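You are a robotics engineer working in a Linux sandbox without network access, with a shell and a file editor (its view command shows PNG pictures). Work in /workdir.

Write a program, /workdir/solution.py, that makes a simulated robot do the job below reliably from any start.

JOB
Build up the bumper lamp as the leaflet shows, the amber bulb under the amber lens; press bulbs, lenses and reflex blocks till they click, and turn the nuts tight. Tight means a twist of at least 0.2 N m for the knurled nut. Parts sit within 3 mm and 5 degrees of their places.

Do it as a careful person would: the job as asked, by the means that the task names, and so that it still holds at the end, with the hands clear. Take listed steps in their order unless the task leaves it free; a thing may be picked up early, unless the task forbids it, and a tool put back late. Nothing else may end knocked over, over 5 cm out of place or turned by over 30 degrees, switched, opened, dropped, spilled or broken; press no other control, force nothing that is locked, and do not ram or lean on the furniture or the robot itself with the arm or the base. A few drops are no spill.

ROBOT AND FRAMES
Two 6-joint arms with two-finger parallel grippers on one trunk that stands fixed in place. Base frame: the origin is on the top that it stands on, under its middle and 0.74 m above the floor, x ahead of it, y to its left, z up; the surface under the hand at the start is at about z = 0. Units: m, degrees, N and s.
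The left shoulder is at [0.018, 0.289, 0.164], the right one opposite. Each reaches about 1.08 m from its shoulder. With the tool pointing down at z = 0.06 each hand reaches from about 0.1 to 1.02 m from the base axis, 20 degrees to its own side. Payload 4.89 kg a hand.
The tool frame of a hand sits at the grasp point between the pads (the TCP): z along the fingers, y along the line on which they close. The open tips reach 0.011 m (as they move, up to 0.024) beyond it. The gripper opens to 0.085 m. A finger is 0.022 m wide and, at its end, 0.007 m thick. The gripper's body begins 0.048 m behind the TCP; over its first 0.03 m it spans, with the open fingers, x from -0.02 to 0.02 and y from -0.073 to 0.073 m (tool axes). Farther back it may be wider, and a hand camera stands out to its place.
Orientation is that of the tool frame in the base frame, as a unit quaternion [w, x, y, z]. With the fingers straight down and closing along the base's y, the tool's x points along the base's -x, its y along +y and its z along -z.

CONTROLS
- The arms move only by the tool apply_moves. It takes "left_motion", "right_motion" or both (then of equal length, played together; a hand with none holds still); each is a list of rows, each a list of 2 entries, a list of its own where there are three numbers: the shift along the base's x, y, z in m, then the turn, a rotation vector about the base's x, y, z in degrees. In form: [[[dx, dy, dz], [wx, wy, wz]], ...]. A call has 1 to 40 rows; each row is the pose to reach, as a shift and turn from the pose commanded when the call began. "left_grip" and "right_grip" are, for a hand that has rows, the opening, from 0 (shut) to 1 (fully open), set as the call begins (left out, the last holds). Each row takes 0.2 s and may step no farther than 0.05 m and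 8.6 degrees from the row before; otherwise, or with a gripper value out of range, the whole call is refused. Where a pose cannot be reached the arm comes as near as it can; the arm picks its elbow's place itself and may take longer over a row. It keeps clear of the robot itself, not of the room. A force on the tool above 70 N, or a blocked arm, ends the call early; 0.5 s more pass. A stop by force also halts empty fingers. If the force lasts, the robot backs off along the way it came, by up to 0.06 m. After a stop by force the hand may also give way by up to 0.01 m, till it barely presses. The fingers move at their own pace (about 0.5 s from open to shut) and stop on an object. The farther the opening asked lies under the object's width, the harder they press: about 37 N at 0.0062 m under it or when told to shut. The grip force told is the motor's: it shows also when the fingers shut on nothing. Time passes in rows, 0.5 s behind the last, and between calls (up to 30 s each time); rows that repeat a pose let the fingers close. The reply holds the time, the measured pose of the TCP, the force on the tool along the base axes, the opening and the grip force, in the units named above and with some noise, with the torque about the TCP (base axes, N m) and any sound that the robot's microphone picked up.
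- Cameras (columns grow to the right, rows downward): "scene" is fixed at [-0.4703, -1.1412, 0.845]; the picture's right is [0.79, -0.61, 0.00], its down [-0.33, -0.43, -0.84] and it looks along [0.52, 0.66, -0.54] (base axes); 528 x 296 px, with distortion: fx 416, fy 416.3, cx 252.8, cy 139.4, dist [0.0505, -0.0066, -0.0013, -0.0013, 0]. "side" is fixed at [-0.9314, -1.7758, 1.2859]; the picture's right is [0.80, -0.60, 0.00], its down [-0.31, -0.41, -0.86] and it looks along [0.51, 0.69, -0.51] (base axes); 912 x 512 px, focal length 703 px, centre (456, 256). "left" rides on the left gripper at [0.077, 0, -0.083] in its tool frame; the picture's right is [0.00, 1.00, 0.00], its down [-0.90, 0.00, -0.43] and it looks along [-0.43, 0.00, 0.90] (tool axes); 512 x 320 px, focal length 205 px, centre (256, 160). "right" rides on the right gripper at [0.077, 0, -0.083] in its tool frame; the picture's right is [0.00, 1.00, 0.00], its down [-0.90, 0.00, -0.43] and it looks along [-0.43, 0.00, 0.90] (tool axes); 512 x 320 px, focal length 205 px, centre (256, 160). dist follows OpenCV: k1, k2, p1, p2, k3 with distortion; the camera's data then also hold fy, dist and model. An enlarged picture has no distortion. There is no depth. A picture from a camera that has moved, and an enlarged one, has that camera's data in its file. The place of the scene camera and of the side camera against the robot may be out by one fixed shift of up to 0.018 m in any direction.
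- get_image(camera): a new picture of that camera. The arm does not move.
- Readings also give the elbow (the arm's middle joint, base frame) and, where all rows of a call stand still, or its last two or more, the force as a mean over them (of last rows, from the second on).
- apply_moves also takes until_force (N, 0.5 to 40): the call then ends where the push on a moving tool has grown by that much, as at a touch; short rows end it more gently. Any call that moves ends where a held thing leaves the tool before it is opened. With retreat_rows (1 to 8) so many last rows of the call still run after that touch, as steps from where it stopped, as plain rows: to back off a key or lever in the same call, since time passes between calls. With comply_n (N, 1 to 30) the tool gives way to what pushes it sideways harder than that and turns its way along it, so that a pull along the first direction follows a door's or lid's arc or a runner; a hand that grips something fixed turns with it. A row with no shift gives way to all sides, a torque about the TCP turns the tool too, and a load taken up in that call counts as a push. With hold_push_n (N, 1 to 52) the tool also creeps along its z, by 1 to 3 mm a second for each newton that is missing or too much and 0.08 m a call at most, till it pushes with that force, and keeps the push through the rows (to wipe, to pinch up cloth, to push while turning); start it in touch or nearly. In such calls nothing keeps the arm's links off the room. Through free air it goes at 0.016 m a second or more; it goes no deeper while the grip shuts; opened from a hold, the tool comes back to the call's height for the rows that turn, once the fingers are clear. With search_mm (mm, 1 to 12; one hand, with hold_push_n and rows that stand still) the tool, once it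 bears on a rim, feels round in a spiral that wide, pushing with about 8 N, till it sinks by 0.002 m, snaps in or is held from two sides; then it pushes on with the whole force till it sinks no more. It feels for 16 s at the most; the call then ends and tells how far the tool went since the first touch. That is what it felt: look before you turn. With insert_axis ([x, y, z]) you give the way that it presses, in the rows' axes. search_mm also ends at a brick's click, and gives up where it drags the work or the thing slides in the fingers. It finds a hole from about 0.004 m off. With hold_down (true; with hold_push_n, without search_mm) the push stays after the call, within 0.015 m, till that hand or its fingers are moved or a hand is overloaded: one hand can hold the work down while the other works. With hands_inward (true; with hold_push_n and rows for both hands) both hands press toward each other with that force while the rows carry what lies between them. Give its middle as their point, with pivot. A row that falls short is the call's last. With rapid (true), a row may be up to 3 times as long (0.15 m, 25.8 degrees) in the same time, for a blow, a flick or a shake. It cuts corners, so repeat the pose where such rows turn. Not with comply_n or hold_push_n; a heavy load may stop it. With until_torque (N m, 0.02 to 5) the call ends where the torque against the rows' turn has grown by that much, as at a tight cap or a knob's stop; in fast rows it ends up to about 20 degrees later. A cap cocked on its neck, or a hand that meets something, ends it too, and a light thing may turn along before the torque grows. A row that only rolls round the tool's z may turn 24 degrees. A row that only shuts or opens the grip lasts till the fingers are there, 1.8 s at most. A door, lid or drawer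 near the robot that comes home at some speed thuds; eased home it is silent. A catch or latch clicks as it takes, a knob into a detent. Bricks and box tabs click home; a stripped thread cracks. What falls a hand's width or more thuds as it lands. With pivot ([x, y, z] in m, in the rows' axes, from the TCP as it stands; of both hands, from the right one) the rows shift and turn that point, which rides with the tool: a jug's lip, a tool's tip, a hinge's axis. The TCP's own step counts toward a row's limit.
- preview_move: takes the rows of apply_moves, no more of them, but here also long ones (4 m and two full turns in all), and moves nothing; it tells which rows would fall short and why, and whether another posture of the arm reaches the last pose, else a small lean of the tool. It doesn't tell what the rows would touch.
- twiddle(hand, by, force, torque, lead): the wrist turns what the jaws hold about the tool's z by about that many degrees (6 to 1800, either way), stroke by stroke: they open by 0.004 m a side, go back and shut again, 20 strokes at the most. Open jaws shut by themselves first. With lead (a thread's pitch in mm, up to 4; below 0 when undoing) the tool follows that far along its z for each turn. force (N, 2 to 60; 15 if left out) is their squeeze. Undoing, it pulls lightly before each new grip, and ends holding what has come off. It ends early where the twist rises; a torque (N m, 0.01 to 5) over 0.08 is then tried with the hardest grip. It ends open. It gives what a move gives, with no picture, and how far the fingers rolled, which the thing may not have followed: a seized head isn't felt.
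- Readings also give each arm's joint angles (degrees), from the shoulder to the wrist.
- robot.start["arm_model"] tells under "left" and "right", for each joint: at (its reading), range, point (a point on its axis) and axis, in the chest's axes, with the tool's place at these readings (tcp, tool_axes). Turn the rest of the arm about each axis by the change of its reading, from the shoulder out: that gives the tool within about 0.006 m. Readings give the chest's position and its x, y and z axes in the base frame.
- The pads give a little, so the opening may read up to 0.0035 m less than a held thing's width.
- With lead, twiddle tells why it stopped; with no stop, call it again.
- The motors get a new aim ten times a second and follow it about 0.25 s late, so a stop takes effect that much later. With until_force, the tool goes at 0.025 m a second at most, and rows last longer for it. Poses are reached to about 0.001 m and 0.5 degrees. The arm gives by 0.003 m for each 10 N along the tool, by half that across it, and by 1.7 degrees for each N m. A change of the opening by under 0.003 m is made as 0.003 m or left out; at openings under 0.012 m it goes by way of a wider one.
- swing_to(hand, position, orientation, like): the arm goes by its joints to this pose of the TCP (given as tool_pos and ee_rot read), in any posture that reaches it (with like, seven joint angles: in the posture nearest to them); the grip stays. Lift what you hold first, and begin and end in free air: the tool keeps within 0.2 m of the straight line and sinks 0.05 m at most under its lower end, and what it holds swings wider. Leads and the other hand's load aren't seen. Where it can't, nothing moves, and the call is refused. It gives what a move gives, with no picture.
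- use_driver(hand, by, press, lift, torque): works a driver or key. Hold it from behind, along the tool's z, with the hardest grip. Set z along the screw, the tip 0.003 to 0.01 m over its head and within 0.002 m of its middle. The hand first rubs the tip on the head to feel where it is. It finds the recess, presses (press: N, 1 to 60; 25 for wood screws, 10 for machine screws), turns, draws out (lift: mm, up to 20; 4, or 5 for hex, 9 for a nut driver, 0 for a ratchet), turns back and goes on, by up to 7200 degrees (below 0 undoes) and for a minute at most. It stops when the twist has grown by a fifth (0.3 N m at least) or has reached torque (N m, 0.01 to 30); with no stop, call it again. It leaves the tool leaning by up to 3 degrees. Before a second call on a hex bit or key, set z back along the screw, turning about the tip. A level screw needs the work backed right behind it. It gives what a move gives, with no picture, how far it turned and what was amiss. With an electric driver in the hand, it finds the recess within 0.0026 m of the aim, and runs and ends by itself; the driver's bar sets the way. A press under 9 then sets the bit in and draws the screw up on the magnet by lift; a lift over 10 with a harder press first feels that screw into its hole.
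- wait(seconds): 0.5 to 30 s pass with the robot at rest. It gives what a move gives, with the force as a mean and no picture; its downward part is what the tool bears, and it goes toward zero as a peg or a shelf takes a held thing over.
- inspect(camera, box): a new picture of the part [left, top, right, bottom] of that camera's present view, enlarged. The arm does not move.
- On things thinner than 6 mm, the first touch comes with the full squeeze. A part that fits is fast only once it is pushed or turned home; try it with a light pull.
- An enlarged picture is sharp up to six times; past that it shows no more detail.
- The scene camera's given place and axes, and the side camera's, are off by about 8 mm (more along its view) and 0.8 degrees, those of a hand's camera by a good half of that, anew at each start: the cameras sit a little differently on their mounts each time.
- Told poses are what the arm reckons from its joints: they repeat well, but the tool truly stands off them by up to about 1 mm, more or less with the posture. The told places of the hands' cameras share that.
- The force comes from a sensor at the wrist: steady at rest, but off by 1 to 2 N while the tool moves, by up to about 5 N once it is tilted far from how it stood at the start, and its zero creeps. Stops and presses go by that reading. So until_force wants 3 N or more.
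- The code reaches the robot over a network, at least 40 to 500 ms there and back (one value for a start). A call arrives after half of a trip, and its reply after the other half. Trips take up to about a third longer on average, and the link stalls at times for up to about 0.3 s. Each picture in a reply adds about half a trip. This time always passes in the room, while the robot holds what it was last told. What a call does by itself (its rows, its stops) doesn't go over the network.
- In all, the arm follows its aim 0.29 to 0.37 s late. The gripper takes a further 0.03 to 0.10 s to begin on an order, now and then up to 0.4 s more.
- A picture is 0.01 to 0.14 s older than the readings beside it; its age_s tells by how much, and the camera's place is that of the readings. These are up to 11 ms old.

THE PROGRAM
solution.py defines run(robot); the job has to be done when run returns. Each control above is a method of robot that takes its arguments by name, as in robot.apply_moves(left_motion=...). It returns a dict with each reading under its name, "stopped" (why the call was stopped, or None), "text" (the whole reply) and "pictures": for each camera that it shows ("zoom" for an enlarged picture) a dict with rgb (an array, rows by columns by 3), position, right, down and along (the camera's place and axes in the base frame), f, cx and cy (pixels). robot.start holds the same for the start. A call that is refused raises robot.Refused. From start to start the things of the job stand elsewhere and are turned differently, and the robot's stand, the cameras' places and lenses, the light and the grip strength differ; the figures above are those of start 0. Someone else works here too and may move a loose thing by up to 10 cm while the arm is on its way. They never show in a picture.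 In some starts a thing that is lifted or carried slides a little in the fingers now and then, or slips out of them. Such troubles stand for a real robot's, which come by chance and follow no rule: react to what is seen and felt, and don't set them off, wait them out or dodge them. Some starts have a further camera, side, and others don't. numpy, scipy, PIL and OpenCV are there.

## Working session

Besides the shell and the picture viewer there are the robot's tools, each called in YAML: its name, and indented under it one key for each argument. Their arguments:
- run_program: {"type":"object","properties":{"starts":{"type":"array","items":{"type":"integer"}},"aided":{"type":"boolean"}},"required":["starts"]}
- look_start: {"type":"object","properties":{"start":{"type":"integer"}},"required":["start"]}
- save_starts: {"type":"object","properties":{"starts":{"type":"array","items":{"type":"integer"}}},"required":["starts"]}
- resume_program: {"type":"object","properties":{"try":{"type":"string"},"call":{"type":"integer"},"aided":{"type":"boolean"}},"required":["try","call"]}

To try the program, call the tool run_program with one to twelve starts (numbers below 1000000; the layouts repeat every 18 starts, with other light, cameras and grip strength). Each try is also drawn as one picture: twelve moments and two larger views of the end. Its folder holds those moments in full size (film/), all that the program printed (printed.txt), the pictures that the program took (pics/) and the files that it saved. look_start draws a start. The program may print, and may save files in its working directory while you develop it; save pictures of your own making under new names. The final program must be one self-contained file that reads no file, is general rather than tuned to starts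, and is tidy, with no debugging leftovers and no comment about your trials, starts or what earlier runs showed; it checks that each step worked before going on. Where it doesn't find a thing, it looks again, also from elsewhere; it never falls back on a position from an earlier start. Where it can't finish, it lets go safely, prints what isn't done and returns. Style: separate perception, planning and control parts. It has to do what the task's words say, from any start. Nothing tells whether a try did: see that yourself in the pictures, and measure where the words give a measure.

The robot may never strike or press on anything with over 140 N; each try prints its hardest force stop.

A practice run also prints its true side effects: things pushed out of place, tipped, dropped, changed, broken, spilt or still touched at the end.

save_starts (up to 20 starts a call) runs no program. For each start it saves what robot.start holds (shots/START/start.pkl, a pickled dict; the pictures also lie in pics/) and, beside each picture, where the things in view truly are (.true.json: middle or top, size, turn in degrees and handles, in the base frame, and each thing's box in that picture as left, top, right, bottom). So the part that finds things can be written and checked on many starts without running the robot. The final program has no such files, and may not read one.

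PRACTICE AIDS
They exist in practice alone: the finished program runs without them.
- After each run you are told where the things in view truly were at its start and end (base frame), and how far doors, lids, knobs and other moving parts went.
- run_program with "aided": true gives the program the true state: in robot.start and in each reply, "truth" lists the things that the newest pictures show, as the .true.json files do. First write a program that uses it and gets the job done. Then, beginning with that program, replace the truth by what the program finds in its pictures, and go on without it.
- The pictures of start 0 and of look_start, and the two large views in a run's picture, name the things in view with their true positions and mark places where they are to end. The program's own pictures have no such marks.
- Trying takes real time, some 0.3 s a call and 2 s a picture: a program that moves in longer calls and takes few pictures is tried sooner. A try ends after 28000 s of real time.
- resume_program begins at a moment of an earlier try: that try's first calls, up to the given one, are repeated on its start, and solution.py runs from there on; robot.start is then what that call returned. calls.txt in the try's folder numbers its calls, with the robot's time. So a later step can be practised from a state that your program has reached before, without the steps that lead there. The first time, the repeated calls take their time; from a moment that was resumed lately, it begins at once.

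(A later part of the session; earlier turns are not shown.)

```bash
cd /workdir; cat src/55_grasp.py src/60_control.py
```

```text
# ======================================================================================
# Planning: grasps, and setting a part down on the way to take it anew
# ======================================================================================

FINGER_PLAY, TIGHT_PLAY, HOVER, SAG = 0.006, 0.003, 0.05, 0.012
SLANTS = [quarter + slant for quarter in (0, 90, 180, 270) for slant in (0, 20, 35, 40, 45, 50, 55, 70)]


@dataclass(eq=False)
class Grasp:
    """The tool's pose in the part's frame, the width between the pads, and how poor the hold is."""
    tool: np.ndarray
    width: float
    cost: float = 0.0
    play: float = FINGER_PLAY

    @property
    def opening(self):
        return min(FULL_OPENING, self.width + 2 * self.play)

    @property
    def from_top(self):
        return self.tool[2, 2] < -0.96


@dataclass(eq=False)
class Seat:
    """A place in the housing, x along it in millimetres, and the kind of part that goes there."""
    kind: Kind
    x: float

    def poses(self, housing):
        """The part's poses when it is home; they differ by the part's symmetry."""
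        home = housing @ shift(self.x * MM, 0, FITTINGS[self.kind].height * MM)
        return [home @ turn(Z, yaw) for yaw in range(0, 360, 30 if self.kind is NUT else 180)]

    def goals(self, housing):
        """Where the hand may let go of the part, each pose with its cost."""
        return [(raised(home, short * MM), 0.3 * k) for home in self.poses(housing)
                for k, short in enumerate(FITTINGS[self.kind].let_go)]


@dataclass
class Leg:
    """One carry: an arm takes the part by a grasp to a place, which is its seat or a spot on the bench."""
    arm: "Arm"
    grasp: Grasp
    place: np.ndarray
    final: bool
    cost: float


def withdrawn(tools, distance):
    """Tool poses moved off a part: as nearly upwards as the pads' faces allow."""
    closing, out = tools[..., :3, 1], np.array(tools)
    out[..., :3, 3] += distance * unit(Z - closing * closing[..., 2:])
    return out


def both_ways(tips, approach, closing, width, cost=0.0):
    """The two grasps that bring the fingertips' middle to a point."""
    return [Grasp(pose(np.c_[np.cross(y, approach), y, approach], tips - fingertip(width) * approach), width, cost)
            for y in (closing, -closing)]


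def bulb_grasps(thing):
    """By the glass, with the pads upright as the bulb lies and the fingers leaning towards its dome."""
    up, grasps = upper_side(thing.pose), []
    for slant in (-55, -45, -35, -20, 0, 20, 35, 40, 45, 50, 55, 60, 70, 90):
        sin, cos = np.sin(np.radians(slant)), np.cos(np.radians(slant))
        tips = np.clip(PAD_HALF_WIDTH * abs(sin) - 0.0082, -0.006, 0.001) * up
        grasps += both_ways(tips + (0.0075 - 0.003 * sin) * Z, -sin * Z - cos * up, np.cross(Z, up), 0.02)
        grasps += both_ways(tips, sin * np.cross(Z, up) - cos * up, Z, 0.042, 5)
    return grasps


def nut_grasps(thing):
    grasps = []
    for across in ring(1, 0, 12) if abs(thing.pose[2, 2]) > 0.96 else [upper_side(thing.pose)]:
        for slant in (0, 20, 40, 45, 50, 90):
            sin, cos = np.sin(np.radians(slant)), np.cos(np.radians(slant))
            tips = (PAD_HALF_WIDTH * sin - 0.004) * cos * Z
            grasps += both_ways(tips, sin * -across - cos * Z, np.cross(Z, across), 0.0255, slant / 40)
    return grasps


def bezel_grasps():
    """Across the frame or else by one rail; so far from the middle that the camera sees the window's end."""
    across = [both_ways(np.array([x, 0, -0.003]), -Z, Y, 0.058, (x / 0.04) ** 2) for x in (0.035, 0.06, 0.09)]
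    rails = [both_ways(np.array([0.035, y, -0.003]), -Z, Y, 0.0065, 3) for y in (-0.0257, 0.0257)]
    outward = [grasp for pair in across + rails for grasp in pair if grasp.tool[0, 0] > 0]
    return outward + [Grasp(turn(Z, 180) @ grasp.tool, grasp.width, grasp.cost) for grasp in outward]


def grasps_for(thing):
    kind = thing.kind
    if kind in BULBS:
        return bulb_grasps(thing)
    if kind is NUT:
        return nut_grasps(thing)
    if kind is BEZEL:
        return bezel_grasps()
    grasps = []
    for closing, width in zip(np.eye(3), 2 * kind.half):
        for slant in SLANTS:
            approach = turn(closing, slant)[:3, :3] @ np.roll(closing, 1)
            grasps += both_ways(np.zeros(3), approach, closing, width, 0.3 * bool(slant % 90))
    if kind is REFLECTOR:
        grasps += both_ways(-0.0015 * Z, -Z, Y, 0.035, -0.3)
    if kind is BLOCK:
        grasps += [grasp for x in (-0.005, 0.005) for grasp in both_ways(x * X + 0.001 * Z, -Z, Y, 0.0432)]
    return grasps


def tight_grasps(thing):
    """Shallower and off-centre grasps with little play, for a part that lies close to other things."""
    size = np.median(thing.kind.half)
    offsets = [(0, 0), (0, 0.35)] + [(side, back) for side in (-0.45, 0.45) for back in (0, 0.35)]
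    return [Grasp(grasp.tool @ shift(side * size, 0, -back * size), grasp.width, grasp.cost + 3 + abs(side) + 2 * back,
                  TIGHT_PLAY)
            for grasp in grasps_for(thing) if (thing.pose @ grasp.tool)[2, 2] < -0.45 for side, back in offsets]


def load_balls(kind, grasp):
    """Balls in the tool frame that make up a held part, also for when it slides down between the pads."""
    radius, points = 0.003, []
    for at, half in kind.boxes:
        ticks = [np.linspace(radius - h, h - radius, int(2 * h / 0.02) + 2) for h in half]
        points.append(carry(inverse(grasp.tool) @ at, list(itertools.product(*ticks))))
    points = np.concatenate(points)
    return np.pad(np.r_[points, points + SAG * Z], ((0, 0), (0, 1)), constant_values=radius)


def as_set_down(thing, grasp):
    """The thing, turned so as to tell which side will be up on the bench: of an upright bulb, that of the hand."""
    upright_bulb = thing.kind in BULBS and thing.pose[2, 2] > 0.9
    return Thing(thing.kind, DOWN @ inverse(grasp.tool)) if upright_bulb else thing


def low_camera(tools):
    """The cost of taking a part with the camera on the hand's low side, from where it judges poorly."""
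    return 3 * np.clip(-tools[..., 2, 0], 0, 1)


class Planner:
    """Finds the cheapest chains of carries that bring a part to its seat."""

    EXTRA_CARRY, DEAR_CARRY = 8.0, 14.0

    def __init__(self, rig):
        self.rig, self.world = rig, rig.world

    def costs(self, thing, places, grasps, least=0.004):
        """How awkward each (arm, place, grasp) is; infinite where it cannot be done."""
        tools = np.array(places)[:, None] @ [grasp.tool for grasp in grasps]
        openings = np.array([grasp.opening for grasp in grasps])
        lean, tip = np.degrees(np.arccos(np.clip(-tools[..., 2, 2], -1, 1))), np.abs(tools[..., 2, 1])
        own = (lean / 45) ** 2 + 10 * tip ** 2 + [grasp.cost for grasp in grasps]
        costs = np.tile(np.where((lean < 62) & (tip < 0.75), own, np.inf), (2, 1, 1))
        for arm, table in zip(self.rig.arms, costs):
            space = self.rig.space(arm, [thing])
            for opening, height in itertools.product(np.unique(openings), (0.003, HOVER)):
                balls = hand_balls(opening)
                balls[balls[:, 3] > 0.005, 3] += 0.003
                chosen = np.isfinite(table) & (openings == opening)
                things, robot = space.room(withdrawn(tools[chosen], height), balls)
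                table[chosen] += np.where((things > 0) & (robot > least),
                                          20 * np.exp(-things / 0.002) + 4 * np.exp(-robot / 0.005), np.inf)
            table += 1.5 * np.linalg.norm(tools[..., :2, 3] - arm.chain.base[:2], axis=-1) ** 2
        return costs

    def spots(self, thing, count):
        """Roomy places on the bench: towards the housing, between the arms, and beside the part."""
        grid = MAP_POINTS[::5, ::5].reshape(-1, 3) + 0.005 * Z
        grid = grid[box_distance(grid, self.world.bench()) < -0.06]
        boxes = self.world.boxes([thing]) + [(shift(spot), np.full(3, 0.035)) for spot in self.world.unclear]
        room = np.min([box_distance(grid, box) for box in boxes], axis=0)
        room -= np.hypot(*thing.kind.half[:2])
        feet = np.min([np.linalg.norm(grid[:, :2] - arm.chain.base[:2], axis=1) for arm in self.rig.arms], axis=0)
        feet = np.minimum(feet, np.linalg.norm(grid[:, :2], axis=1) + 0.1)
        merit = np.where(room > 0.015, 8 * np.minimum(room, 0.07) + 3 * np.minimum(feet, 0.3), -np.inf)
        housing, between = self.world.housing.at, np.array([0.3, 0, 0])
        spots = []
        for anchor in ((thing.at + housing) / 2, between, thing.at, between, housing)[:count]:
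            if np.isfinite(merit.max()):
                spots.append(grid[np.argmax(merit - 1.5 * np.linalg.norm(grid - anchor, axis=1))] * [1, 1, 0])
                merit[np.linalg.norm(grid - spots[-1], axis=1) < 0.1] = -np.inf
        return spots

    def stops(self, thing, grasp, count):
        """Poses in which the part can be left on the bench."""
        kind, rests = thing.kind, [laid_flat(thing.kind, as_set_down(thing, grasp).pose)]
        if kind not in BULBS and rests[0][2, 2] < 0.9:
            rests.append(shift(kind.half[2] * Z))
        if kind not in BULBS and (thing.pose[2, 2] < -0.5 or np.abs(thing.pose[2, :3]).max() < 0.9):
            rests += [rest @ turn(Z, flip) for rest in kind.rests[1:3] for flip in (0, 180)]
        return [shift(spot) @ turn(Z, yaw) @ rest
                for spot in self.spots(thing, count) for rest in rests for yaw in range(0, 360, 30)]

    def leg_to_bench(self, arm, thing, grasp):
        """The easiest carry that gets a held part out of the hand."""
        stops = self.stops(thing, grasp, 5)
        costs = self.costs(thing, stops, [grasp])[self.rig.arms.index(arm), :, 0] if stops else [np.inf]
        if np.isinf(min(costs)):
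            raise NoWay(f"there is no room for the {thing.kind.name}")
        return Leg(arm, grasp, stops[np.argmin(costs)], False, min(costs))

    def fits_there(self, arm, thing, place, grasp):
        return np.isfinite(self.costs(thing, [place], [grasp])[self.rig.arms.index(arm)]).all()

    def top_touches(self, thing):
        """(arm, tool pose) for the ways to put shut fingertips on a part in its seat, the best first."""
        top = thing.kind.half[2] * Z
        grasps = [grasp for closing in ring(1, 0, 8)[:4] for grasp in both_ways(top, -Z, closing, 0.0)]
        costs = self.costs(thing, [thing.pose], grasps)[:, 0]
        costs += [[2.0 * (arm is not self.rig.working)] for arm in self.rig.arms]
        return [(self.rig.arms[a], thing.pose @ grasps[g].tool)
                for a, g in sorted(zip(*np.nonzero(np.isfinite(costs))), key=lambda index: costs[index])]

    def best_leg(self, thing, seat, held=None, by_bench=False):
        """The first carry of the best way to the seat, or None. held is the arm and the grasp that hold the part."""
        if held:
            first = np.array([[0.0 if arm is held[0] else np.inf] for arm in self.rig.arms])
            return self._best_leg(thing, seat, [held[1]], first, by_bench)
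        legs = []
        for grasps in (grasps_for(thing), tight_grasps(thing)):
            if grasps and all(leg.cost > 3 * self.EXTRA_CARRY for leg in legs):
                first = self.costs(thing, [thing.pose], grasps, -0.025)[:, 0]
                first += low_camera(thing.pose @ [grasp.tool for grasp in grasps])
                chosen = np.argsort(first.min(axis=0))[:min(200, np.isfinite(first).any(axis=0).sum())]
                leg = len(chosen) and self._best_leg(thing, seat, [grasps[g] for g in chosen], first[:, chosen], by_bench)
                legs += [leg] if leg else []
        return min(legs, key=lambda leg: leg.cost, default=None)

    def _best_leg(self, thing, seat, starts, first, by_bench):
        """first holds the cost for each arm of having the part in each of the starting grasps."""
        places, extra = map(list, zip(*seat.goals(self.world.housing.pose)))
        seat_count = len(places)

        def seating(grasps):
            costs = self.costs(thing, places[:seat_count], grasps) + np.array(extra)[:, None]
            return costs + [0 if grasp.from_top or thing.kind in BULBS else np.inf for grasp in grasps]

        totals = direct = first[:, None] + seating(starts) + (np.inf if by_bench else 0)
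        for count, enough in ((2, self.DEAR_CARRY), (5, np.inf)):
            if totals.min() < enough or not (stops := self.stops(thing, starts[0], count)):
                break
            grasps = grasps_for(as_set_down(thing, starts[0]))
            there, final = self.costs(thing, stops, grasps), seating(grasps).min(axis=1, keepdims=True)
            taking = there + low_camera(np.array(stops)[:, None] @ [grasp.tool for grasp in grasps])
            detour = np.linalg.norm(np.array(stops)[:, :3, 3] - thing.at, axis=1) + self.EXTRA_CARRY
            onward = final
            for _ in range(3):
                rest = (taking + onward).min(axis=(0, 2)) + detour
                onward = np.minimum(final, (there + rest[:, None]).min(axis=1, keepdims=True))
            places = places[:seat_count] + stops
            totals = np.concatenate([direct, first[:, None] + self.costs(thing, stops, starts) + rest[:, None]], axis=1)
        a, p, g = np.unravel_index(np.argmin(totals), totals.shape)
        return Leg(self.rig.arms[a], starts[g], places[p], p < seat_count, totals.min()) if totals.min() < np.inf else None


# ======================================================================================
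# Control
# ======================================================================================

ROW_STRIDE, ROW_SWING, ROWS_PER_CALL = 0.045, 8.0, 40
WAITING_JOINTS = np.array([-150.0, -10, 108, 98, 90, 0])


class Arm:
    """One arm with its gripper and camera."""

    def __init__(self, robot, hand, readings):
        self.robot, self.hand, self.readings = robot, hand, readings
        self.chain = Chain(robot.start["arm_model"][hand], robot.start["chest position"])
        self.aim = self.tool
        self.grip, self.housing = self.opening, None  # the housing's pose as this arm's camera sees it
        self.trail, self.barred = [], []  # the postures that it came by, and those to which no way was found
        self.camera_fix, self.focal = np.eye(4), robot.start["pictures"][hand]["f"]
        self.side = self.chain.mirror[1]
        self.waiting_pose = self.chain.tool(WAITING_JOINTS)[0]

    def mirrored(self, x, y, z, yaw, lean):
        """A pose given for the left arm, as this arm takes it."""
        return tool_at([x, self.side * y, z], self.side * yaw, lean)

    @property
    def tool(self):
        w, x, y, z = self.readings[self.hand + "_ee_rot"]
        return pose(Rotation.from_quat([x, y, z, w]).as_matrix(), self.readings[self.hand + "_tool_pos"])

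    @property
    def joints(self):
        return np.delete(np.array(self.readings[self.hand + "_joint angles"], float), 2)

    @property
    def opening(self):
        return self.readings[self.hand + "_opening"]

    @property
    def force(self):
        return np.array(self.readings[self.hand + "_force"])

    def grips(self, width):
        return -0.004 < self.opening - width < 0.003 and self.readings[self.hand + "_finger_force"] > 5

    def read(self, reply):
        self.readings.update(reply)
        self.readings["sounds"] += str(reply.get("heard", "")) + " "
        return reply

    def rows(self, poses):
        steps = np.array([step_between(self.aim, p) for p in poses])
        for k in range(1, len(steps)):
            angle = np.linalg.norm(steps[k, 3:])
            if angle > 90 and steps[k, 3:] @ steps[k - 1, 3:] < 0:
                steps[k, 3:] *= 1 - 360 / angle
        return [[step[:3].tolist(), step[3:].tolist()] for step in steps]

    def play(self, poses, grip=None, **options):
        """Runs one call through the poses. The aim is what the next call's rows start from."""
        if grip is not None:
            self.grip = grip
            options[self.hand + "_grip"] = float(np.clip(grip / FULL_OPENING, 0, 1))
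        reply = self.read(self.robot.apply_moves(**{self.hand + "_motion": self.rows(poses)}, **options))
        if "hold_push_n" in options or "comply_n" in options:
            self.aim = self.tool
        elif reply["stopped"]:
            way = [p for a, b in zip([self.aim] + poses, poses) for p in line_of_poses(a, b, 0.0002, 0.5)]
            self.aim = min(way, key=lambda p: np.dot(gap_between(p, self.tool), [1, 0.0005]))
        else:
            self.aim = poses[-1]
        return reply

    def follow(self, poses, grip=None):
        """Moves through free air."""
        while poses:
            count = 1
            while count < min(len(poses), ROWS_PER_CALL) and gap_between(self.aim, poses[count])[1] < 160:
                count += 1
            reply = self.play(poses[:count], grip)
            poses, grip = poses[count:], None
            if reply["stopped"]:
                raise Trouble(f"the {self.hand} arm was stopped: {reply['stopped']}")
            lag = step_between(self.aim, self.tool)
            if np.linalg.norm(lag[:3]) > 0.006 or np.linalg.norm(lag[3:]) > 3:
                self.aim = self.tool
                raise Trouble(f"the {self.hand} arm fell short by {np.linalg.norm(lag[:3]):.3f} m")
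            self.aim = nudge(self.aim, 0.3 * lag)

    def go(self, target, grip=None, stride=ROW_STRIDE):
        self.follow(line_of_poses(self.aim, target, stride, ROW_SWING), grip)

    def aim_for(self, target):
        """The aim that takes the tool to the target, allowing for how it stands off its aim now."""
        return nudge(self.aim, step_between(self.tool, target))

    def feel(self, target, force, stride):
        """Moves straight to the target, but stops where the push has grown by force. Tells whether it touched."""
        poses = line_of_poses(self.aim, self.aim_for(target), stride, 2)
        return any(self.play(poses[k:k + ROWS_PER_CALL], until_force=force)["stopped"]
                   for k in range(0, len(poses), ROWS_PER_CALL))

        self.play([self.aim], opening)

    def rise(self, height, grip=None):
        self.go(raised(self.aim, height), grip)

    def back_off(self, height):
        """Rises out of a push, under which the tool stood off its aim."""
        self.play(line_of_poses(self.aim, raised(self.aim, height), ROW_STRIDE, ROW_SWING))
        self.aim = self.tool

    def twiddle(self, **options):
        reply = self.read(self.robot.twiddle(hand=self.hand, **options))
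        self.aim, self.grip = self.tool, self.opening
        return reply

    def along(self, way):
        """Tool poses, one a row, that take the arm through the listed joint angles."""
        fine = np.concatenate([np.linspace(a, b, int(np.max(np.abs(b - a)) / 0.5) + 2)[1:]
                               for a, b in zip(way, way[1:])])
        tools, ends = self.chain.tool(fine), {tuple(joints) for joints in way}
        poses, last, last_joints = [], self.aim, way[0]
        for k, tool in enumerate(tools[:-1]):
            far, angle = gap_between(last, tools[k + 1])
            if (far > ROW_STRIDE or angle > ROW_SWING or tuple(fine[k]) in ends
                    or np.max(np.abs(fine[k + 1] - last_joints)) > 10):
                poses.append(tool)
                last, last_joints = tool, fine[k]
        return poses + [tools[-1]]

    def in_reach(self, poses):
        picked = np.unique(np.linspace(0, len(poses) - 1, ROWS_PER_CALL).round().astype(int))
        rows = self.rows(poses)
        reply = self.robot.preview_move(**{self.hand + "_motion": [rows[k] for k in picked]})
        return "fall short" not in reply["text"]
```

```bash
cd /workdir; cat src/65_rig.py src/70_scout.py
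```

```text
class Rig:
    """Both arms and the ways to move and look with them. One arm works while the other waits aside."""

    def __init__(self, robot, world):
        self.robot, self.world, self.readings = robot, world, dict(robot.start, sounds="")
        self.arms = [Arm(robot, hand, self.readings) for hand in HANDS]
        self.working = None

    def other(self, arm):
        return self.arms[1 - self.arms.index(arm)]

    def arm_of(self, picture):
        return self.arms[HANDS.index(picture.hand)]

    def clicks(self):
        """How many parts have been heard to snap in, less those heard to pop out."""
        return self.readings["sounds"].count("snap") - self.readings["sounds"].count("pop")

    def as_seen_by(self, arm, at):
        """A pose at the housing, allowing for how that arm stands off its readings there."""
        return arm.housing @ inverse(self.world.housing.pose) @ at

    def space(self, arm, without=(), planned=True):
        """The arm's free space: with the other arm where it is, or where it is planned to wait."""
        other = self.other(arm)
        joints = other.chain.joints(other.waiting_pose)[0] if planned else other.joints
        return Space(arm.chain, other.chain, joints, self.world.boxes(without), arm.barred)

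    def drive(self, arm, target, grip=None, load=np.zeros((0, 4)), without=(), onward=()):
        """Takes the tool to a pose by a free way. Near the robot itself, that and the onward poses are previewed."""
        balls = np.r_[hand_balls(arm.opening), hand_balls(arm.opening if grip is None else grip), load]
        space, goal = self.space(arm, without, False), arm.chain.joints(target)[0]
        way = None if np.isnan(goal[0]) else space.route(arm.joints, goal, balls, arm.trail)
        poses = way and arm.along(way)
        close = space.room([target, *onward], balls)[1].min() < 0.007
        if way is None or (close and not arm.in_reach(poses + list(onward))):
            arm.barred.append(arm.chain.joints([target, *onward][-1 if way else 0])[0])
            raise NoWay(f"no free way for the {arm.hand} arm")
        arm.follow(poses, grip)
        arm.trail += way

    def stand_aside(self, arm):
        try:
            if gap_between(arm.tool, arm.waiting_pose)[0] > 0.01:
                self.drive(arm, arm.waiting_pose)
        except NoWay:
            raise Trouble(f"the {arm.hand} arm is hemmed in") from None

    def travel(self, arm, target, **options):
        self.stand_aside(self.other(arm))
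        self.working = arm
        self.drive(arm, target, **options)

    def rods(self, arm, joints, other_joints):
        other = self.other(arm)
        groups = [[part[0] if part.ndim == 3 else part for part in a.chain.rods(q)]
                  for a, q in ((arm, joints), (other, other_joints))]
        return [np.concatenate(part) for part in zip(*groups, hand_rods(other.chain.tool(other_joints)[0]), MAST_RODS)]

    def view(self, arm, tool):
        """What the arm's camera would see from a tool pose."""
        other = self.other(arm)
        rods = self.rods(arm, arm.chain.joints(tool)[0], other.chain.joints(other.waiting_pose)[0])
        return View(tool @ CAMERA_MOUNT @ arm.camera_fix, arm.focal, tool, FULL_OPENING, rods)

    def viewpoints(self, arm, points, distance, directions, without=()):
        """Those poses for (yaw, pitch) directions that the arm can take and that show the points."""
        tools = [viewpoint(np.mean(points, axis=0), distance, *direction) for direction in directions]
        things, robot = self.space(arm).room(tools, hand_balls(FULL_OPENING))
        for tool, fine in zip(tools, (things > 0.015) & (robot > 0.005)):
            if fine and self.view(arm, tool).shows(points, self.world.others(*without)).mean() > 0.85:
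                yield tool

    def picture(self, arm, around=None):
        """A picture from the arm's camera; enlarged to the points, if any are given."""
        if around is None:
            data = self.robot.get_image(camera=arm.hand)["pictures"][arm.hand]
        else:
            view = View(arm.tool @ CAMERA_MOUNT @ arm.camera_fix, arm.focal, arm.tool, arm.opening, None)
            pixels = view.project(around).clip(0, WIDE_SIZE)
            low, high = pixels.min(axis=0), pixels.max(axis=0)
            size = WIDE_SIZE * np.clip(np.max((high - low) / WIDE_SIZE), 1 / 6, 0.99)
            low = np.clip((low + high - size) / 2, 0, WIDE_SIZE - size)
            box = np.r_[low, low + size].round().astype(int).tolist()
            data = self.robot.inspect(camera=arm.hand, box=box)["pictures"]["zoom"]
        rods = self.rods(arm, arm.joints, self.other(arm).joints)
        return Picture(data, arm.camera_fix, arm.hand, arm.tool, arm.opening, rods)


SURVEY_POSES = (((0.36, 0.14, 0.34, 0, 30), (0.42, 0.16, 0.34, 0, -3), (0.42, 0.56, 0.34, 0, -3),
                 (0.36, 0.62, 0.34, 0, 30), (0.22, 0.82, 0.33, 70, 22)),
                ((0.3, -0.05, 0.34, -30, 28), (0.36, 0.36, 0.34, -20, 15), (0.36, 0.76, 0.33, -30, 20),
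                 (0.08, 0.8, 0.3, 80, 25)))
HOUSING_VIEWS = ((0, 0), (0, 32), (55, 22), (-55, 22), (90, 35), (-90, 35), (0, -20), (30, 30), (-30, 30),
                 (120, 25), (-120, 25))
ALL_ROUND = [(yaw, pitch) for pitch in (22, 8, 35) for yaw in (0, 35, -35, 70, -70, 110, -110, 150, -150)]
PLAIN_FACE, PATTERNED_FACE = 0.0025, 0.012


def views_unlike(sights):
    """The directions to look from, those first that differ from the earlier lines of sight."""
    def likeness(direction):
        other = turn(Z, direction[0])[:3, :3] @ turn(Y, -direction[1])[:3, :3] @ -Z
        return -min([30] + [angle_between(other, sight) for sight in sights])

    return sorted(ALL_ROUND, key=likeness)


class Scout:
    """Looks about with the hands' cameras and keeps the world up to date."""

    def __init__(self, rig):
        self.rig, self.world = rig, rig.world

    def wide_pictures(self, stations):
        """Wide pictures from those of the (arm, tool pose) stations that can be reached."""
        pictures = []
        for arm, tool in sorted(stations, key=lambda s: -gap_between(s[0].tool, s[0].waiting_pose)[0]):
            try:
                self.rig.travel(arm, tool, grip=FULL_OPENING)
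            except Trouble:
                continue
            pictures.append(self.rig.picture(arm))
        return pictures

    def survey_pictures(self, poses):
        return self.wide_pictures([(arm, arm.mirrored(*values)) for arm in self.rig.arms for values in poses])

    def explore(self):
        """Finds the housing and the leaflet, calibrates the cameras, then finds all the rest."""
        world, pictures = self.world, []
        for poses in SURVEY_POSES:
            pictures += self.survey_pictures(poses)
            survey = Survey(pictures, world.bench())
            fits = [survey.find(kind, []) for kind in (HOUSING, LEAFLET)]
            if all(fit and fit.score > 0.4 for fit in fits):
                break
        else:
            raise Trouble("the housing or the leaflet was not found")
        world.housing = Thing(HOUSING, fits[0].pose)
        world.things = [world.housing, Thing(LEAFLET, fits[1].pose)]
        world.unexplored = world.unexplored[1:] + [(world.housing.pose @ shift(0, -0.4, 0), np.array([1.2, 0.08, 0.11]))]
        for arm in self.rig.arms[::-1]:
            self.calibrate(arm)
        for picture in pictures:
            picture.pose = picture.told @ self.rig.arm_of(picture).camera_fix
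        survey = Survey(pictures, world.bench())
        world.things = [world.housing]
        for kind in (LEAFLET, BEZEL) + PROPS:
            self.add_large(survey, kind)
        self.identify(survey)
        world.unexplored = []
        world.first_pictures, world.first_things = pictures, [Thing(thing.kind, thing.pose) for thing in world.things]

    def add_large(self, survey, kind):
        fit = survey.find(kind, self.world.things, [0.004, 0.004, 0.004, 2, 6, 5] if kind is BEZEL else ON_BENCH)
        note(kind.name, fit and (round(fit.score, 2), to_step(fit.pose)))
        if fit and fit.score > 0.3:
            self.world.things.append(Thing(kind, fit.pose))

    def calibrate(self, arm):
        housing, pictures = self.world.housing, []
        points = carry(housing.pose, rectangle(0.11, 0.045, 0.03))
        for tool in self.rig.viewpoints(arm, points, 0.24, HOUSING_VIEWS, [housing]):
            self.rig.travel(arm, tool)
            pictures.append(self.rig.picture(arm, carry(housing.pose, corners([0.125, 0.055, 0.015], 0.02 * Z))))
            if len(pictures) >= 6:
                fix, at, agreeing = camera_fix(pictures, housing.pose)
                note("calibration", arm.hand, to_step(fix), to_step(at), agreeing)
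                keep("calibration", pictures)
                if agreeing >= 5:
                    arm.camera_fix, arm.housing, housing.pose = fix, at, at
                    for picture in pictures:
                        picture.pose = picture.told @ fix
                    self.world.bay_colours = strip_colours(pictures, at)
                    note(self.world.bay_colours)
                    return
        raise Trouble(f"the {arm.hand} camera could not be calibrated")

    def go_and_see(self, points, distance, directions=ALL_ROUND, without=(), arms=None):
        """Takes a camera to where it shows the points. Returns its arm, or None if neither can."""
        middle = np.mean(points, axis=0)
        for arm in arms or sorted(self.rig.arms, key=lambda arm: np.linalg.norm(arm.tool[:2, 3] - middle[:2])):
            for tool in itertools.islice(self.rig.viewpoints(arm, points, distance, directions, without), 3):
                try:
                    self.rig.travel(arm, tool, grip=FULL_OPENING)
                    return arm
                except Trouble:
                    continue
        return None

    def identify(self, survey, centre=None):
        """Looks closely at the survey's spots, or at those round a centre, until no part is missing."""
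        world, visited = self.world, []
        if BEZEL in world.missing():
            self.add_large(survey, BEZEL)
        while set(world.missing()) - {BEZEL}:
            spots = [spot for spot in survey.spots(world.things)
                     if not world.in_stock(spot) and all(np.linalg.norm(spot - other) > 0.015 for other in visited)
                     and (centre is None or np.linalg.norm(spot - centre) < 0.16)][:len(world.missing()) + 4]
            if not spots:
                return
            visited.append(next((spot for spot in spots if self.sees_well(spot)), spots[0]))
            self.examine(visited[-1])

    def sees_well(self, spot):
        arm = self.rig.working
        view = self.rig.view(arm, arm.tool)
        return (angle_between(view.eye - spot, Z) < 42 and arm.opening > FULL_OPENING - 0.005
                and view.shows(spot + ring(0.04, 0.01, 8), self.world.things).mean() > 0.9)

    def examine(self, spot, sought=None):
        """Notes the part that lies at a spot. Where one look leaves doubt, or a kind is sought, it looks again."""
        world, pictures, kind, earlier = self.world, [], sought, []
        for distance, enough in ((0.32, 0.65), (0.25, 0.55), (0.25, 0.55)):
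            directions = views_unlike([spot - picture.eye for picture in pictures])
            in_view = not pictures and self.sees_well(spot)
            if not in_view and not self.go_and_see(spot + ring(0.012, 0.008, 8), distance, directions):
                break
            pictures.append(self.rig.picture(self.rig.working, spot + corners([0.048, 0.048, 0.015])))
            find = recognise(pictures[-1], spot, world.small_kinds(), world.things, world.bench())
            note("spot", spot, find and (find.thing.kind.name, find.likeness, find.seen, find.thing.pose))
            keep("spot", pictures[-1:], spot=spot, sought=sought and sought.name, known=[(t.kind.name, t.pose) for t in world.things])
            if find and find.seen > 0.75 and (find.likeness > enough or any(map(find.bears_out, earlier))):
                return world.add(find.thing)
            if find and find.likeness > (0.5 if sought else 0.33):
                spot, kind, earlier = find.thing.at, sought or find.thing.kind, earlier + [find]
            if kind is None:
                return
        find = len(pictures) > 1 and recognise_fallen(pictures, spot, kind, world.things, world.bench())
        note("fallen", find and (find.thing.kind.name, find.likeness, find.seen, find.thing.pose))
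        if find and find.likeness > 0.5:
            world.add(find.thing)
        elif earlier:
            world.unclear.append(spot)

    def find_again(self, thing):
        """Looks for a part that is not where it was thought to be: near there first, then everywhere."""
        world, kind = self.world, thing.kind
        world.things.remove(thing)
        centre = on_top(thing.at, world.things) + 0.012 * Z
        if kind is BEZEL:
            self.find_bezel(thing.pose, centre)
        elif self.go_and_see(centre + ring(0.03, 0.02, 8), 0.36):
            self.identify(Survey([self.rig.picture(self.rig.working)], world.bench()), centre)
        self.search_changes(kind, centre)
        self.search_bench(kind)

    def find_bezel(self, last, centre):
        pictures = []
        for _ in range(3):
            directions = views_unlike([centre - picture.eye for picture in pictures])
            if self.go_and_see(centre + ring(0.06, 0.04, 8), 0.36, directions):
                pictures.append(self.rig.picture(self.rig.working))
        fit = pictures and fallen_bezel(pictures, last, self.world.things)
        keep("bezel", pictures, last=last, known=[(t.kind.name, t.pose) for t in self.world.things])
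        note("fallen bezel", fit and (fit.score, fit.seen, fit.pose))
        if fit and fit.merit > 0.4:
            self.world.add(Thing(BEZEL, fit.pose))

    def search_changes(self, kind, centre):
        """Takes the first wide pictures anew, those nearest to a place first, and looks where they have changed."""
        world, pictures, visited = self.world, [], []
        if kind is BEZEL or kind not in world.missing():
            return
        order = sorted(world.first_pictures, key=lambda p: angle_between(centre - p.eye, p.pose[:3, 2] - Z)
                       + 40 * (1 - p.shows(centre + ring(0.05, 0, 12)).mean()))
        for group in (order[:3], order[3:]):
            pictures += self.wide_pictures([(self.rig.arm_of(picture), picture.tool) for picture in group])
            earlier = [min(order, key=lambda old: np.dot(gap_between(old.pose, p.pose), [1, 0.01])) for p in pictures]
            spots = Survey(pictures, world.bench()).new_spots(kind, world.things, earlier, world.first_things)
            note("changes", spots)
            keep("change", pictures + earlier, kind=kind.name, centre=centre, known=[(t.kind.name, t.pose) for t in world.things], then=[(t.kind.name, t.pose) for t in world.first_things])
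            for spot in spots[:3] + [centre]:
                if not world.in_stock(spot) and all(np.linalg.norm(spot - other) > 0.012 for other in visited):
                    visited.append(spot)
                    self.examine(spot, kind)
                if kind not in world.missing():
                    return

    def search_bench(self, kind):
        pictures = []
        for poses in SURVEY_POSES:
            if kind in self.world.missing():
                pictures += self.survey_pictures(poses)
                self.identify(Survey(pictures, self.world.bench()))

    def find_top(self, thing):
        """Tells a part's top from its bottom by the pattern on it, and turns its pose to match."""
        ripples = {}
        for end in (1, -1):
            facing = end * thing.pose[:3, 2]
            if facing[2] < -0.5 or ripples.get(1, 0) > PATTERNED_FACE:
                continue
            yaw = np.degrees(np.arctan2(-facing[1], -facing[0]))
            sideways = [(yaw + side, pitch) for side in (0, 25, -25, 45, -45) for pitch in (45, 35)]
            face = face_points(thing, end, 0.008).reshape(-1, 3)
            if self.go_and_see(face, 0.2, ALL_ROUND if facing[2] > 0.5 else sideways, [thing]):
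                picture = self.rig.picture(self.rig.working, thing.corners(0.012))
                self.refit(thing, picture)
                ripples[end] = ripple(picture, thing, end)
                note("ripple", thing.kind.name, end, ripples[end])
                keep("end", [picture], kind=thing.kind.name, at=thing.pose, e=end)
        if ripples.get(-1, PLAIN_FACE) > ripples.get(1, PLAIN_FACE):
            thing.pose = thing.pose @ turn(Y, 180)
        thing.top_known = bool(ripples)

    def side_pictures(self, thing, arm):
        """A picture of a lying bulb from its side, if the arm can get one."""
        heading = np.degrees(np.arctan2(thing.pose[1, 2], thing.pose[0, 2]))
        directions = [(heading + side + off, pitch) for pitch in (48, 35) for off in (0, 25, -25) for side in (90, -90)]
        found = self.go_and_see(thing.skin()[::20], 0.18, directions, [thing], [arm])
        return [self.rig.picture(arm, thing.corners(0.012))] if found else []

    def refit(self, thing, picture, earlier=()):
        """Takes the pose of a loose part from a new picture, and from earlier ones where they agree with it."""
        kind, others = thing.kind, self.world.others(thing)
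        fit = settled_fit(kind, thing.pose, [picture], others)
        if fit.merit < 0.65:
            poses = [nudge(thing.pose, np.r_[0, 0, 0, yaw * Z]) for yaw in range(-15, 16, 5)]
            starts = scan_edges(kind.shape, poses, level_grid(0.01, 0.0015), [picture], [picture.open_pixels()], 2)
            fit = best_fit([fit] + [settled_fit(kind, at, [picture], others) for at in starts])
        keep("refit", [picture], kind=thing.kind.name, at=fit.pose, start=thing.pose, known=[(t.kind.name, t.pose) for t in others])
        note("refit", thing.kind.name, fit.score, fit.seen, step_between(thing.pose, fit.pose))
        if fit.merit < 0.42:
            raise Lost(thing, "is not where it was")
        if earlier:
            joint = settled_fit(kind, fit.pose, [*earlier, picture], others)
            keep("side", earlier, kind=thing.kind.name, at=joint.pose, start=fit.pose, known=[(t.kind.name, t.pose) for t in others])
            note("joint", joint.score, joint.seen, step_between(fit.pose, joint.pose))
            fit = joint if joint.merit > fit.merit - 0.2 else fit
        thing.pose = fit.pose

    def check_seat(self, thing):
        """Makes sure by a picture that a part which was left in its seat stands there."""
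        arm = self.rig.working
        home = self.rig.as_seen_by(arm, thing.pose)
        picture = self.rig.picture(arm, thing.corners(0.012))
        others = [other for other in self.world.others(thing) if other.fitted or other.kind is HOUSING]
        fit = fit_edges(thing.kind.shape.in_any_light(), home, [picture], [0.0015, 0.0015, 0.002, 3, 3, 3], 3 * MM, others)
        keep("seated", [picture], kind=thing.kind.name, at=fit.pose, start=home, known=[(t.kind.name, t.pose) for t in others])
        note("seated", fit.score, fit.seen, step_between(home, fit.pose))
        far, angle = gap_between(home, fit.pose)
        if fit.score < 0.4 or far > 0.007 or angle > 8:
            raise Lost(thing, "does not stand in its seat")
```

```bash
cd /workdir; cat src/80_work.py src/90_job.py
```

```text
FIRM_SQUEEZE = 0.0065
NUT_TORQUE, THREAD_PITCH, THREAD_TURNS = 0.32, 1.0, 6


class Worker:
    """Takes parts, carries them and makes them fast."""

    def __init__(self, rig, scout):
        self.rig, self.world, self.scout, self.planner = rig, rig.world, scout, Planner(rig)
        self.held = None  # the arm, the thing and the grasp
        self.clicks_before = 0

    def bring(self, seat, by_bench=False):
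        """Brings a part of the seat's kind into the seat, by way of the bench where it has to be taken anew."""
        for _ in range(40):
            thing, leg = self.choose(seat, by_bench)
            note("leg", thing.kind.name, leg and (leg.arm.hand, leg.final, leg.cost, leg.grasp.play, leg.grasp.tool, leg.place))
            try:
                if leg is None and self.held:
                    self.put_away()
                elif leg is None:
                    raise Lost(thing, "lies where no grasp was found for it")
                elif not self.held:
                    self.take(thing, leg)
                elif self.deliver(leg, seat):
                    return thing
            except NoWay as trouble:
                note(trouble)
                continue
            if by_bench and not self.held and thing.kind is BEZEL:
                raise Lost(thing, "has to be measured from end to end")
            by_bench = by_bench and bool(self.held)
        raise Trouble(f"the {seat.kind.name} did not get to its seat")

    def choose(self, seat, by_bench):
        """The part that is easiest to bring, and the carry to begin with."""
        if self.held:
            arm, thing, grasp = self.held
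            return thing, self.planner.best_leg(thing, seat, (arm, grasp), by_bench or thing.in_doubt)
        options = []
        for thing in sorted(self.world.loose(seat.kind), key=lambda t: np.linalg.norm(t.at - self.world.housing.at)):
            if thing.in_doubt:
                self.scout.find_top(thing)
            leg = self.planner.best_leg(thing, seat, by_bench=thing.in_doubt)
            if (leg and leg.final) or box_distance(thing.at, self.world.over_housing()) < 0:
                return thing, leg
            options.append((thing, leg))
        return min(options, key=lambda option: option[1].cost if option[1] else np.inf)

    def take(self, thing, leg):
        """Looks at the part from just above it and grips it, unless it lies otherwise than planned for."""
        arm, planned = leg.arm, thing.pose @ leg.grasp.tool
        from_side = self.scout.side_pictures(thing, arm) if leg.final and thing.kind in BULBS else []
        self.rig.travel(arm, withdrawn(planned, HOVER), grip=leg.grasp.opening, onward=[planned])
        self.scout.refit(thing, self.rig.picture(arm, thing.corners(0.01)), from_side)
        grasps = tight_grasps(thing) if leg.grasp.play == TIGHT_PLAY else grasps_for(thing)
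        grasp = min(grasps, key=lambda g: np.dot(gap_between(thing.pose @ g.tool, planned), [1, 0.001]))
        target = thing.pose @ grasp.tool
        far, angle = gap_between(target, planned)
        if far > 0.7 * grasp.play or angle > 6:
            return
        arm.go(arm.aim_for(withdrawn(target, 0.035)))
        touched = arm.feel(target, 6, 0.005)
        note("down", touched, step_between(target, arm.tool))
        if touched and arm.tool[2, 3] > target[2, 3] + 0.003:
            arm.barred.append(arm.joints)
            arm.go(withdrawn(arm.aim, HOVER))
            raise Lost(thing, "could not be reached: the fingers met something")
        arm.set_grip(max(0.0, grasp.width - FIRM_SQUEEZE))
        note("shut", arm.opening, grasp.width)
        if not arm.grips(grasp.width):
            arm.set_grip(grasp.opening)
            arm.go(withdrawn(arm.aim, HOVER))
            raise Lost(thing, "was not gripped as planned")
        self.held = arm, thing, dataclasses.replace(grasp, cost=0.0)
        arm.rise(HOVER)

    def check_hold(self):
        """Keeps track of the held part, and tells if it is no longer between the pads."""
        arm, thing, grasp = self.held
        thing.pose = arm.tool @ inverse(grasp.tool)
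        if not arm.grips(grasp.width):
            self.held = None
            arm.set_grip(grasp.opening)
            arm.rise(HOVER)
            raise Lost(thing, "slipped out of the fingers")

    def deliver(self, leg, seat):
        """Carries the held part to the leg's place and leaves it there. True once it is in its seat."""
        arm, thing, grasp = self.held
        place, height = leg.place, HOVER
        if leg.final:
            place = self.rig.as_seen_by(arm, place)
            height = seat.poses(arm.housing)[0][2, 3] + FITTINGS[thing.kind].hover * MM - place[2, 3]
        above = raised(place @ grasp.tool, height + SAG * leg.final)
        self.rig.travel(arm, above, load=load_balls(thing.kind, grasp), without=[thing])
        if leg.final:
            return self.insert(place, height)
        self.look_in_hand()
        self.set_down(place)
        return False

    def look_in_hand(self):
        """Measures how the part sits between the pads. Tells whether it looks at all as it should."""
        self.check_hold()
        arm, thing, grasp = self.held
        picture = self.rig.picture(arm, thing.corners(0.01))
        fit = held_fit(thing.kind, thing.pose, picture)
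        keep("held", [picture], kind=thing.kind.name, at=fit.pose, start=thing.pose, housing=arm.housing)
        note("in hand", fit.score, fit.seen, inverse(arm.tool) @ fit.pose @ grasp.tool)
        if fit.score > 0.5:
            thing.pose, grasp.tool = fit.pose, inverse(fit.pose) @ arm.tool
        return fit.score > 0.28

    def set_down(self, place):
        arm, thing, grasp = self.held
        target = place @ grasp.tool
        arm.go(arm.aim_for(raised(target, 0.04)))
        touched = arm.feel(raised(target, 0.008), 4, 0.005) or arm.feel(raised(target, -0.004), 4, 0.002)
        note("set down", touched, step_between(target, arm.tool))
        self.check_hold()
        if arm.tool[2, 3] > target[2, 3] + 0.006:
            self.world.unclear.append(place[:3, 3])
            arm.rise(HOVER)
            raise Trouble("something lies where the part was to be set down")
        self.let_go(place, grasp.opening)

    def let_go(self, place, opening):
        arm, thing, _ = self.held
        self.held, thing.pose = None, place
        arm.set_grip(opening)
        arm.rise(HOVER)

    def put_away(self):
        """Leaves the held part on a free spot of the bench, or else on what is right under it."""
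        arm, thing, grasp = self.held
        try:
            self.deliver(self.planner.leg_to_bench(arm, thing, grasp), None)
        except NoWay:
            self.check_hold()
            arm.feel(raised(arm.tool, -thing.at[2]), 4, 0.003)
            self.let_go(arm.tool @ inverse(grasp.tool), grasp.opening)

    def insert(self, place, hover):
        """Lowers the held part into its seat; where it catches, looks again and then feels for the way in."""
        arm, thing, grasp = self.held
        self.clicks_before = self.rig.clicks()
        for attempt in range(4):
            if not self.look_in_hand():
                break
            if not self.planner.fits_there(arm, thing, place, grasp):
                return False
            target = place @ grasp.tool
            is_in = self.lower(target, hover, feeling=attempt > 0)
            self.check_hold()
            if is_in:
                if thing.kind is not NUT:
                    self.let_go(thing.pose, min(grasp.opening, grasp.width + 0.008))
                return True
            arm.back_off(target[2, 3] + hover - arm.tool[2, 3])
        thing.top_known = False
        raise Stuck(f"the {thing.kind.name} would not go into its seat")

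    def lower(self, target, hover, feeling):
        """One try at bringing the tool straight down to its target with the held part. Tells whether it got there."""
        arm, fitting = self.held[0], FITTINGS[self.held[1].kind]
        entry = hover - (fitting.hover - fitting.entry) * MM

        def short():
            return (arm.tool[2, 3] - target[2, 3]) / MM

        arm.go(arm.aim_for(raised(target, hover)))
        if hover - entry > 0.02 and arm.feel(raised(target, entry), fitting.push, 0.005):
            note("caught", step_between(target, arm.tool))
            return False
        arm.go(arm.aim_for(raised(target, entry)))
        for force in (fitting.push, 1.7 * fitting.push):
            arm.feel(raised(target, -0.002), force, 0.001)
            note("pushed", step_between(target, arm.tool), arm.force)
            if short() < 0.7 * fitting.slack:
                return True
        if feeling and short() > fitting.slack:
            arm.play([arm.aim] * 2, hold_push_n=fitting.push + 2, search_mm=3, insert_axis=[0, 0, -1])
            note("searched", step_between(target, arm.tool))
        return short() < fitting.slack

    def fasten(self, thing, seat):
        """Makes a part that was brought to its seat fast there, and makes sure of it."""
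        thing.pose = min(seat.poses(self.world.housing.pose), key=lambda home: gap_between(home, thing.pose)[1])
        if thing.kind is NUT:
            self.screw_down()
        elif not FITTINGS[thing.kind].clicks:
            self.scout.check_seat(thing)
        elif not self.press(thing, self.clicks_before + 1):
            raise Lost(thing, "did not click")
        thing.fitted = True

    def screw_down(self):
        """Turns the held nut down its stud till it is tight. If it binds before it is down, it is begun anew."""
        (arm, thing, _), self.held = self.held, None
        start, turns = arm.tool[:3, 3], 0.0
        for _ in range(14):
            reply = arm.twiddle(by=900, force=15, torque=NUT_TORQUE, lead=THREAD_PITCH)
            note("twiddle", reply["stopped"], reply["fingers rolled"], arm.tool)
            turns += abs(reply["fingers rolled"]) / 360
            if "torque asked for" in str(reply["stopped"]):
                if turns > THREAD_TURNS - 2:
                    return arm.rise(HOVER)
                arm.twiddle(by=-360 * turns - 90, force=30, lead=-THREAD_PITCH)
                turns = 0.0
            if turns > 2 * THREAD_TURNS:
                break
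            arm.go(arm.aim_for(pose(arm.tool[:3, :3], start - min(turns, THREAD_TURNS) * THREAD_PITCH * MM * Z)))
        arm.rise(HOVER)
        raise Lost(thing, "did not run down its stud till tight")

    def press(self, thing, clicks):
        """Presses on a part's top with the shut fingertips, harder and harder, till there are that many clicks."""
        arm, tool = self.reach_top(thing)
        self.scout.check_seat(thing)
        arm.go(arm.aim_for(raised(tool, 0.014)))
        arm.feel(raised(tool, -0.004), 4, 0.0015)
        note("touch", step_between(tool, arm.tool))
        if -0.003 < arm.tool[2, 3] - tool[2, 3] < 0.0045:
            for force in (25, 40):
                if self.rig.clicks() < clicks:
                    arm.feel(raised(tool, -0.02), force, 0.001)
                    note("press", force, step_between(tool, arm.tool), self.rig.clicks() - clicks)
            if self.rig.clicks() < clicks:
                arm.play([arm.aim] * 15, hold_push_n=52)
                note("press", 52, step_between(tool, arm.tool), self.rig.clicks() - clicks)
        arm.back_off(HOVER)
        return self.rig.clicks() >= clicks

    def reach_top(self, thing):
        """Takes shut fingers to above a part in its seat. Returns the arm and the pose at which they touch it."""
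        for arm, tool in self.planner.top_touches(thing):
            tool = self.rig.as_seen_by(arm, tool)
            try:
                self.rig.travel(arm, raised(tool, 0.04), grip=0.0)
                return arm, tool
            except NoWay:
                continue
        raise NoWay(f"the {thing.kind.name} cannot be reached from above")

    def press_loosened(self):
        """If a part has been heard to pop out, presses the fitted ones again until it is back in."""
        pressed = [thing for thing in self.world.things if thing.fitted and FITTINGS[thing.kind].clicks]
        for thing in sorted(pressed, key=lambda thing: np.linalg.norm(thing.at - self.rig.working.tool[:3, 3])):
            if self.rig.clicks() < len(pressed) and self.planner.top_touches(thing):
                self.press(thing, len(pressed))
        if self.rig.clicks() < len(pressed):
            raise Trouble("a part has popped out and could not be pressed in again")


# ======================================================================================
# The job
# ======================================================================================

def seats_in_order(bay_colours):
    """The leaflet's steps: reflectors, bulbs, lenses, reflex blocks, bezel, nuts."""
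    bays = list(zip(BAYS, bay_colours))
    return ([Seat(REFLECTOR, x) for x in BAYS]
            + [Seat(AMBER_BULB if colour == "amber" else CLEAR_BULB, x) for x, colour in bays]
            + [Seat(LENSES[colour], x) for x, colour in bays]
            + [Seat(BLOCK, x) for x in END_BAYS] + [Seat(BEZEL, 0)] + [Seat(NUT, x) for x in STUDS])


class Job:
    def __init__(self, rig):
        self.rig, self.world, self.scout = rig, rig.world, Scout(rig)
        self.worker = Worker(rig, self.scout)

    def begin(self):
        for arm in self.rig.arms:
            arm.rise(max(0.0, 0.35 - arm.tool[2, 3]))
        self.scout.explore()

    def fill(self, seat):
        """Fits a part into the seat, mending what goes wrong on the way."""
        trouble = None
        for arm in self.rig.arms:
            arm.barred.clear()
        for _ in range(12):
            try:
                if self.worker.held:
                    self.worker.check_hold()
                if isinstance(trouble, Lost):
                    self.scout.find_again(trouble.thing)
                if not self.world.loose(seat.kind):
                    self.scout.search_bench(seat.kind)
                    self.scout.search_changes(seat.kind, seat.poses(self.world.housing.pose)[0][:3, 3])
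                if not self.world.loose(seat.kind):
                    break
                return self.worker.fasten(self.worker.bring(seat, isinstance(trouble, Stuck)), seat)
            except Trouble as latest:
                print(f"While fitting the {seat.kind.name}: {latest}.")
                note("TROUBLE", latest)
                trouble = latest
        found = self.world.loose(seat.kind)
        raise Trouble(f"the {seat.kind.name} could not be {'fitted' if found else 'found'}")

    def finish(self):
        """Empties the hands and takes them away from the work."""
        steps = [self.worker.put_away] if self.worker.held else []
        arms = sorted(self.rig.arms, key=lambda arm: arm is not self.rig.working)
        for step in steps + [functools.partial(self.rig.stand_aside, arm) for arm in arms]:
            try:
                step()
            except Trouble as trouble:
                print(f"While clearing the hands: {trouble}.")


def run(robot):
    job, seats = Job(Rig(robot, World())), None
    try:
        job.begin()
        seats = seats_in_order(job.world.bay_colours)
        while seats:
            job.fill(seats[0])
            seats.pop(0)
            job.worker.press_loosened()
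        print("The lamp is built up.")
    except (Trouble, robot.Refused) as trouble:
        left = "everything" if seats is None else ", ".join(seat.kind.name for seat in seats)
        print(f"Stopped: {trouble}. Not fitted: {left or 'nothing'}.")
    job.finish()
```

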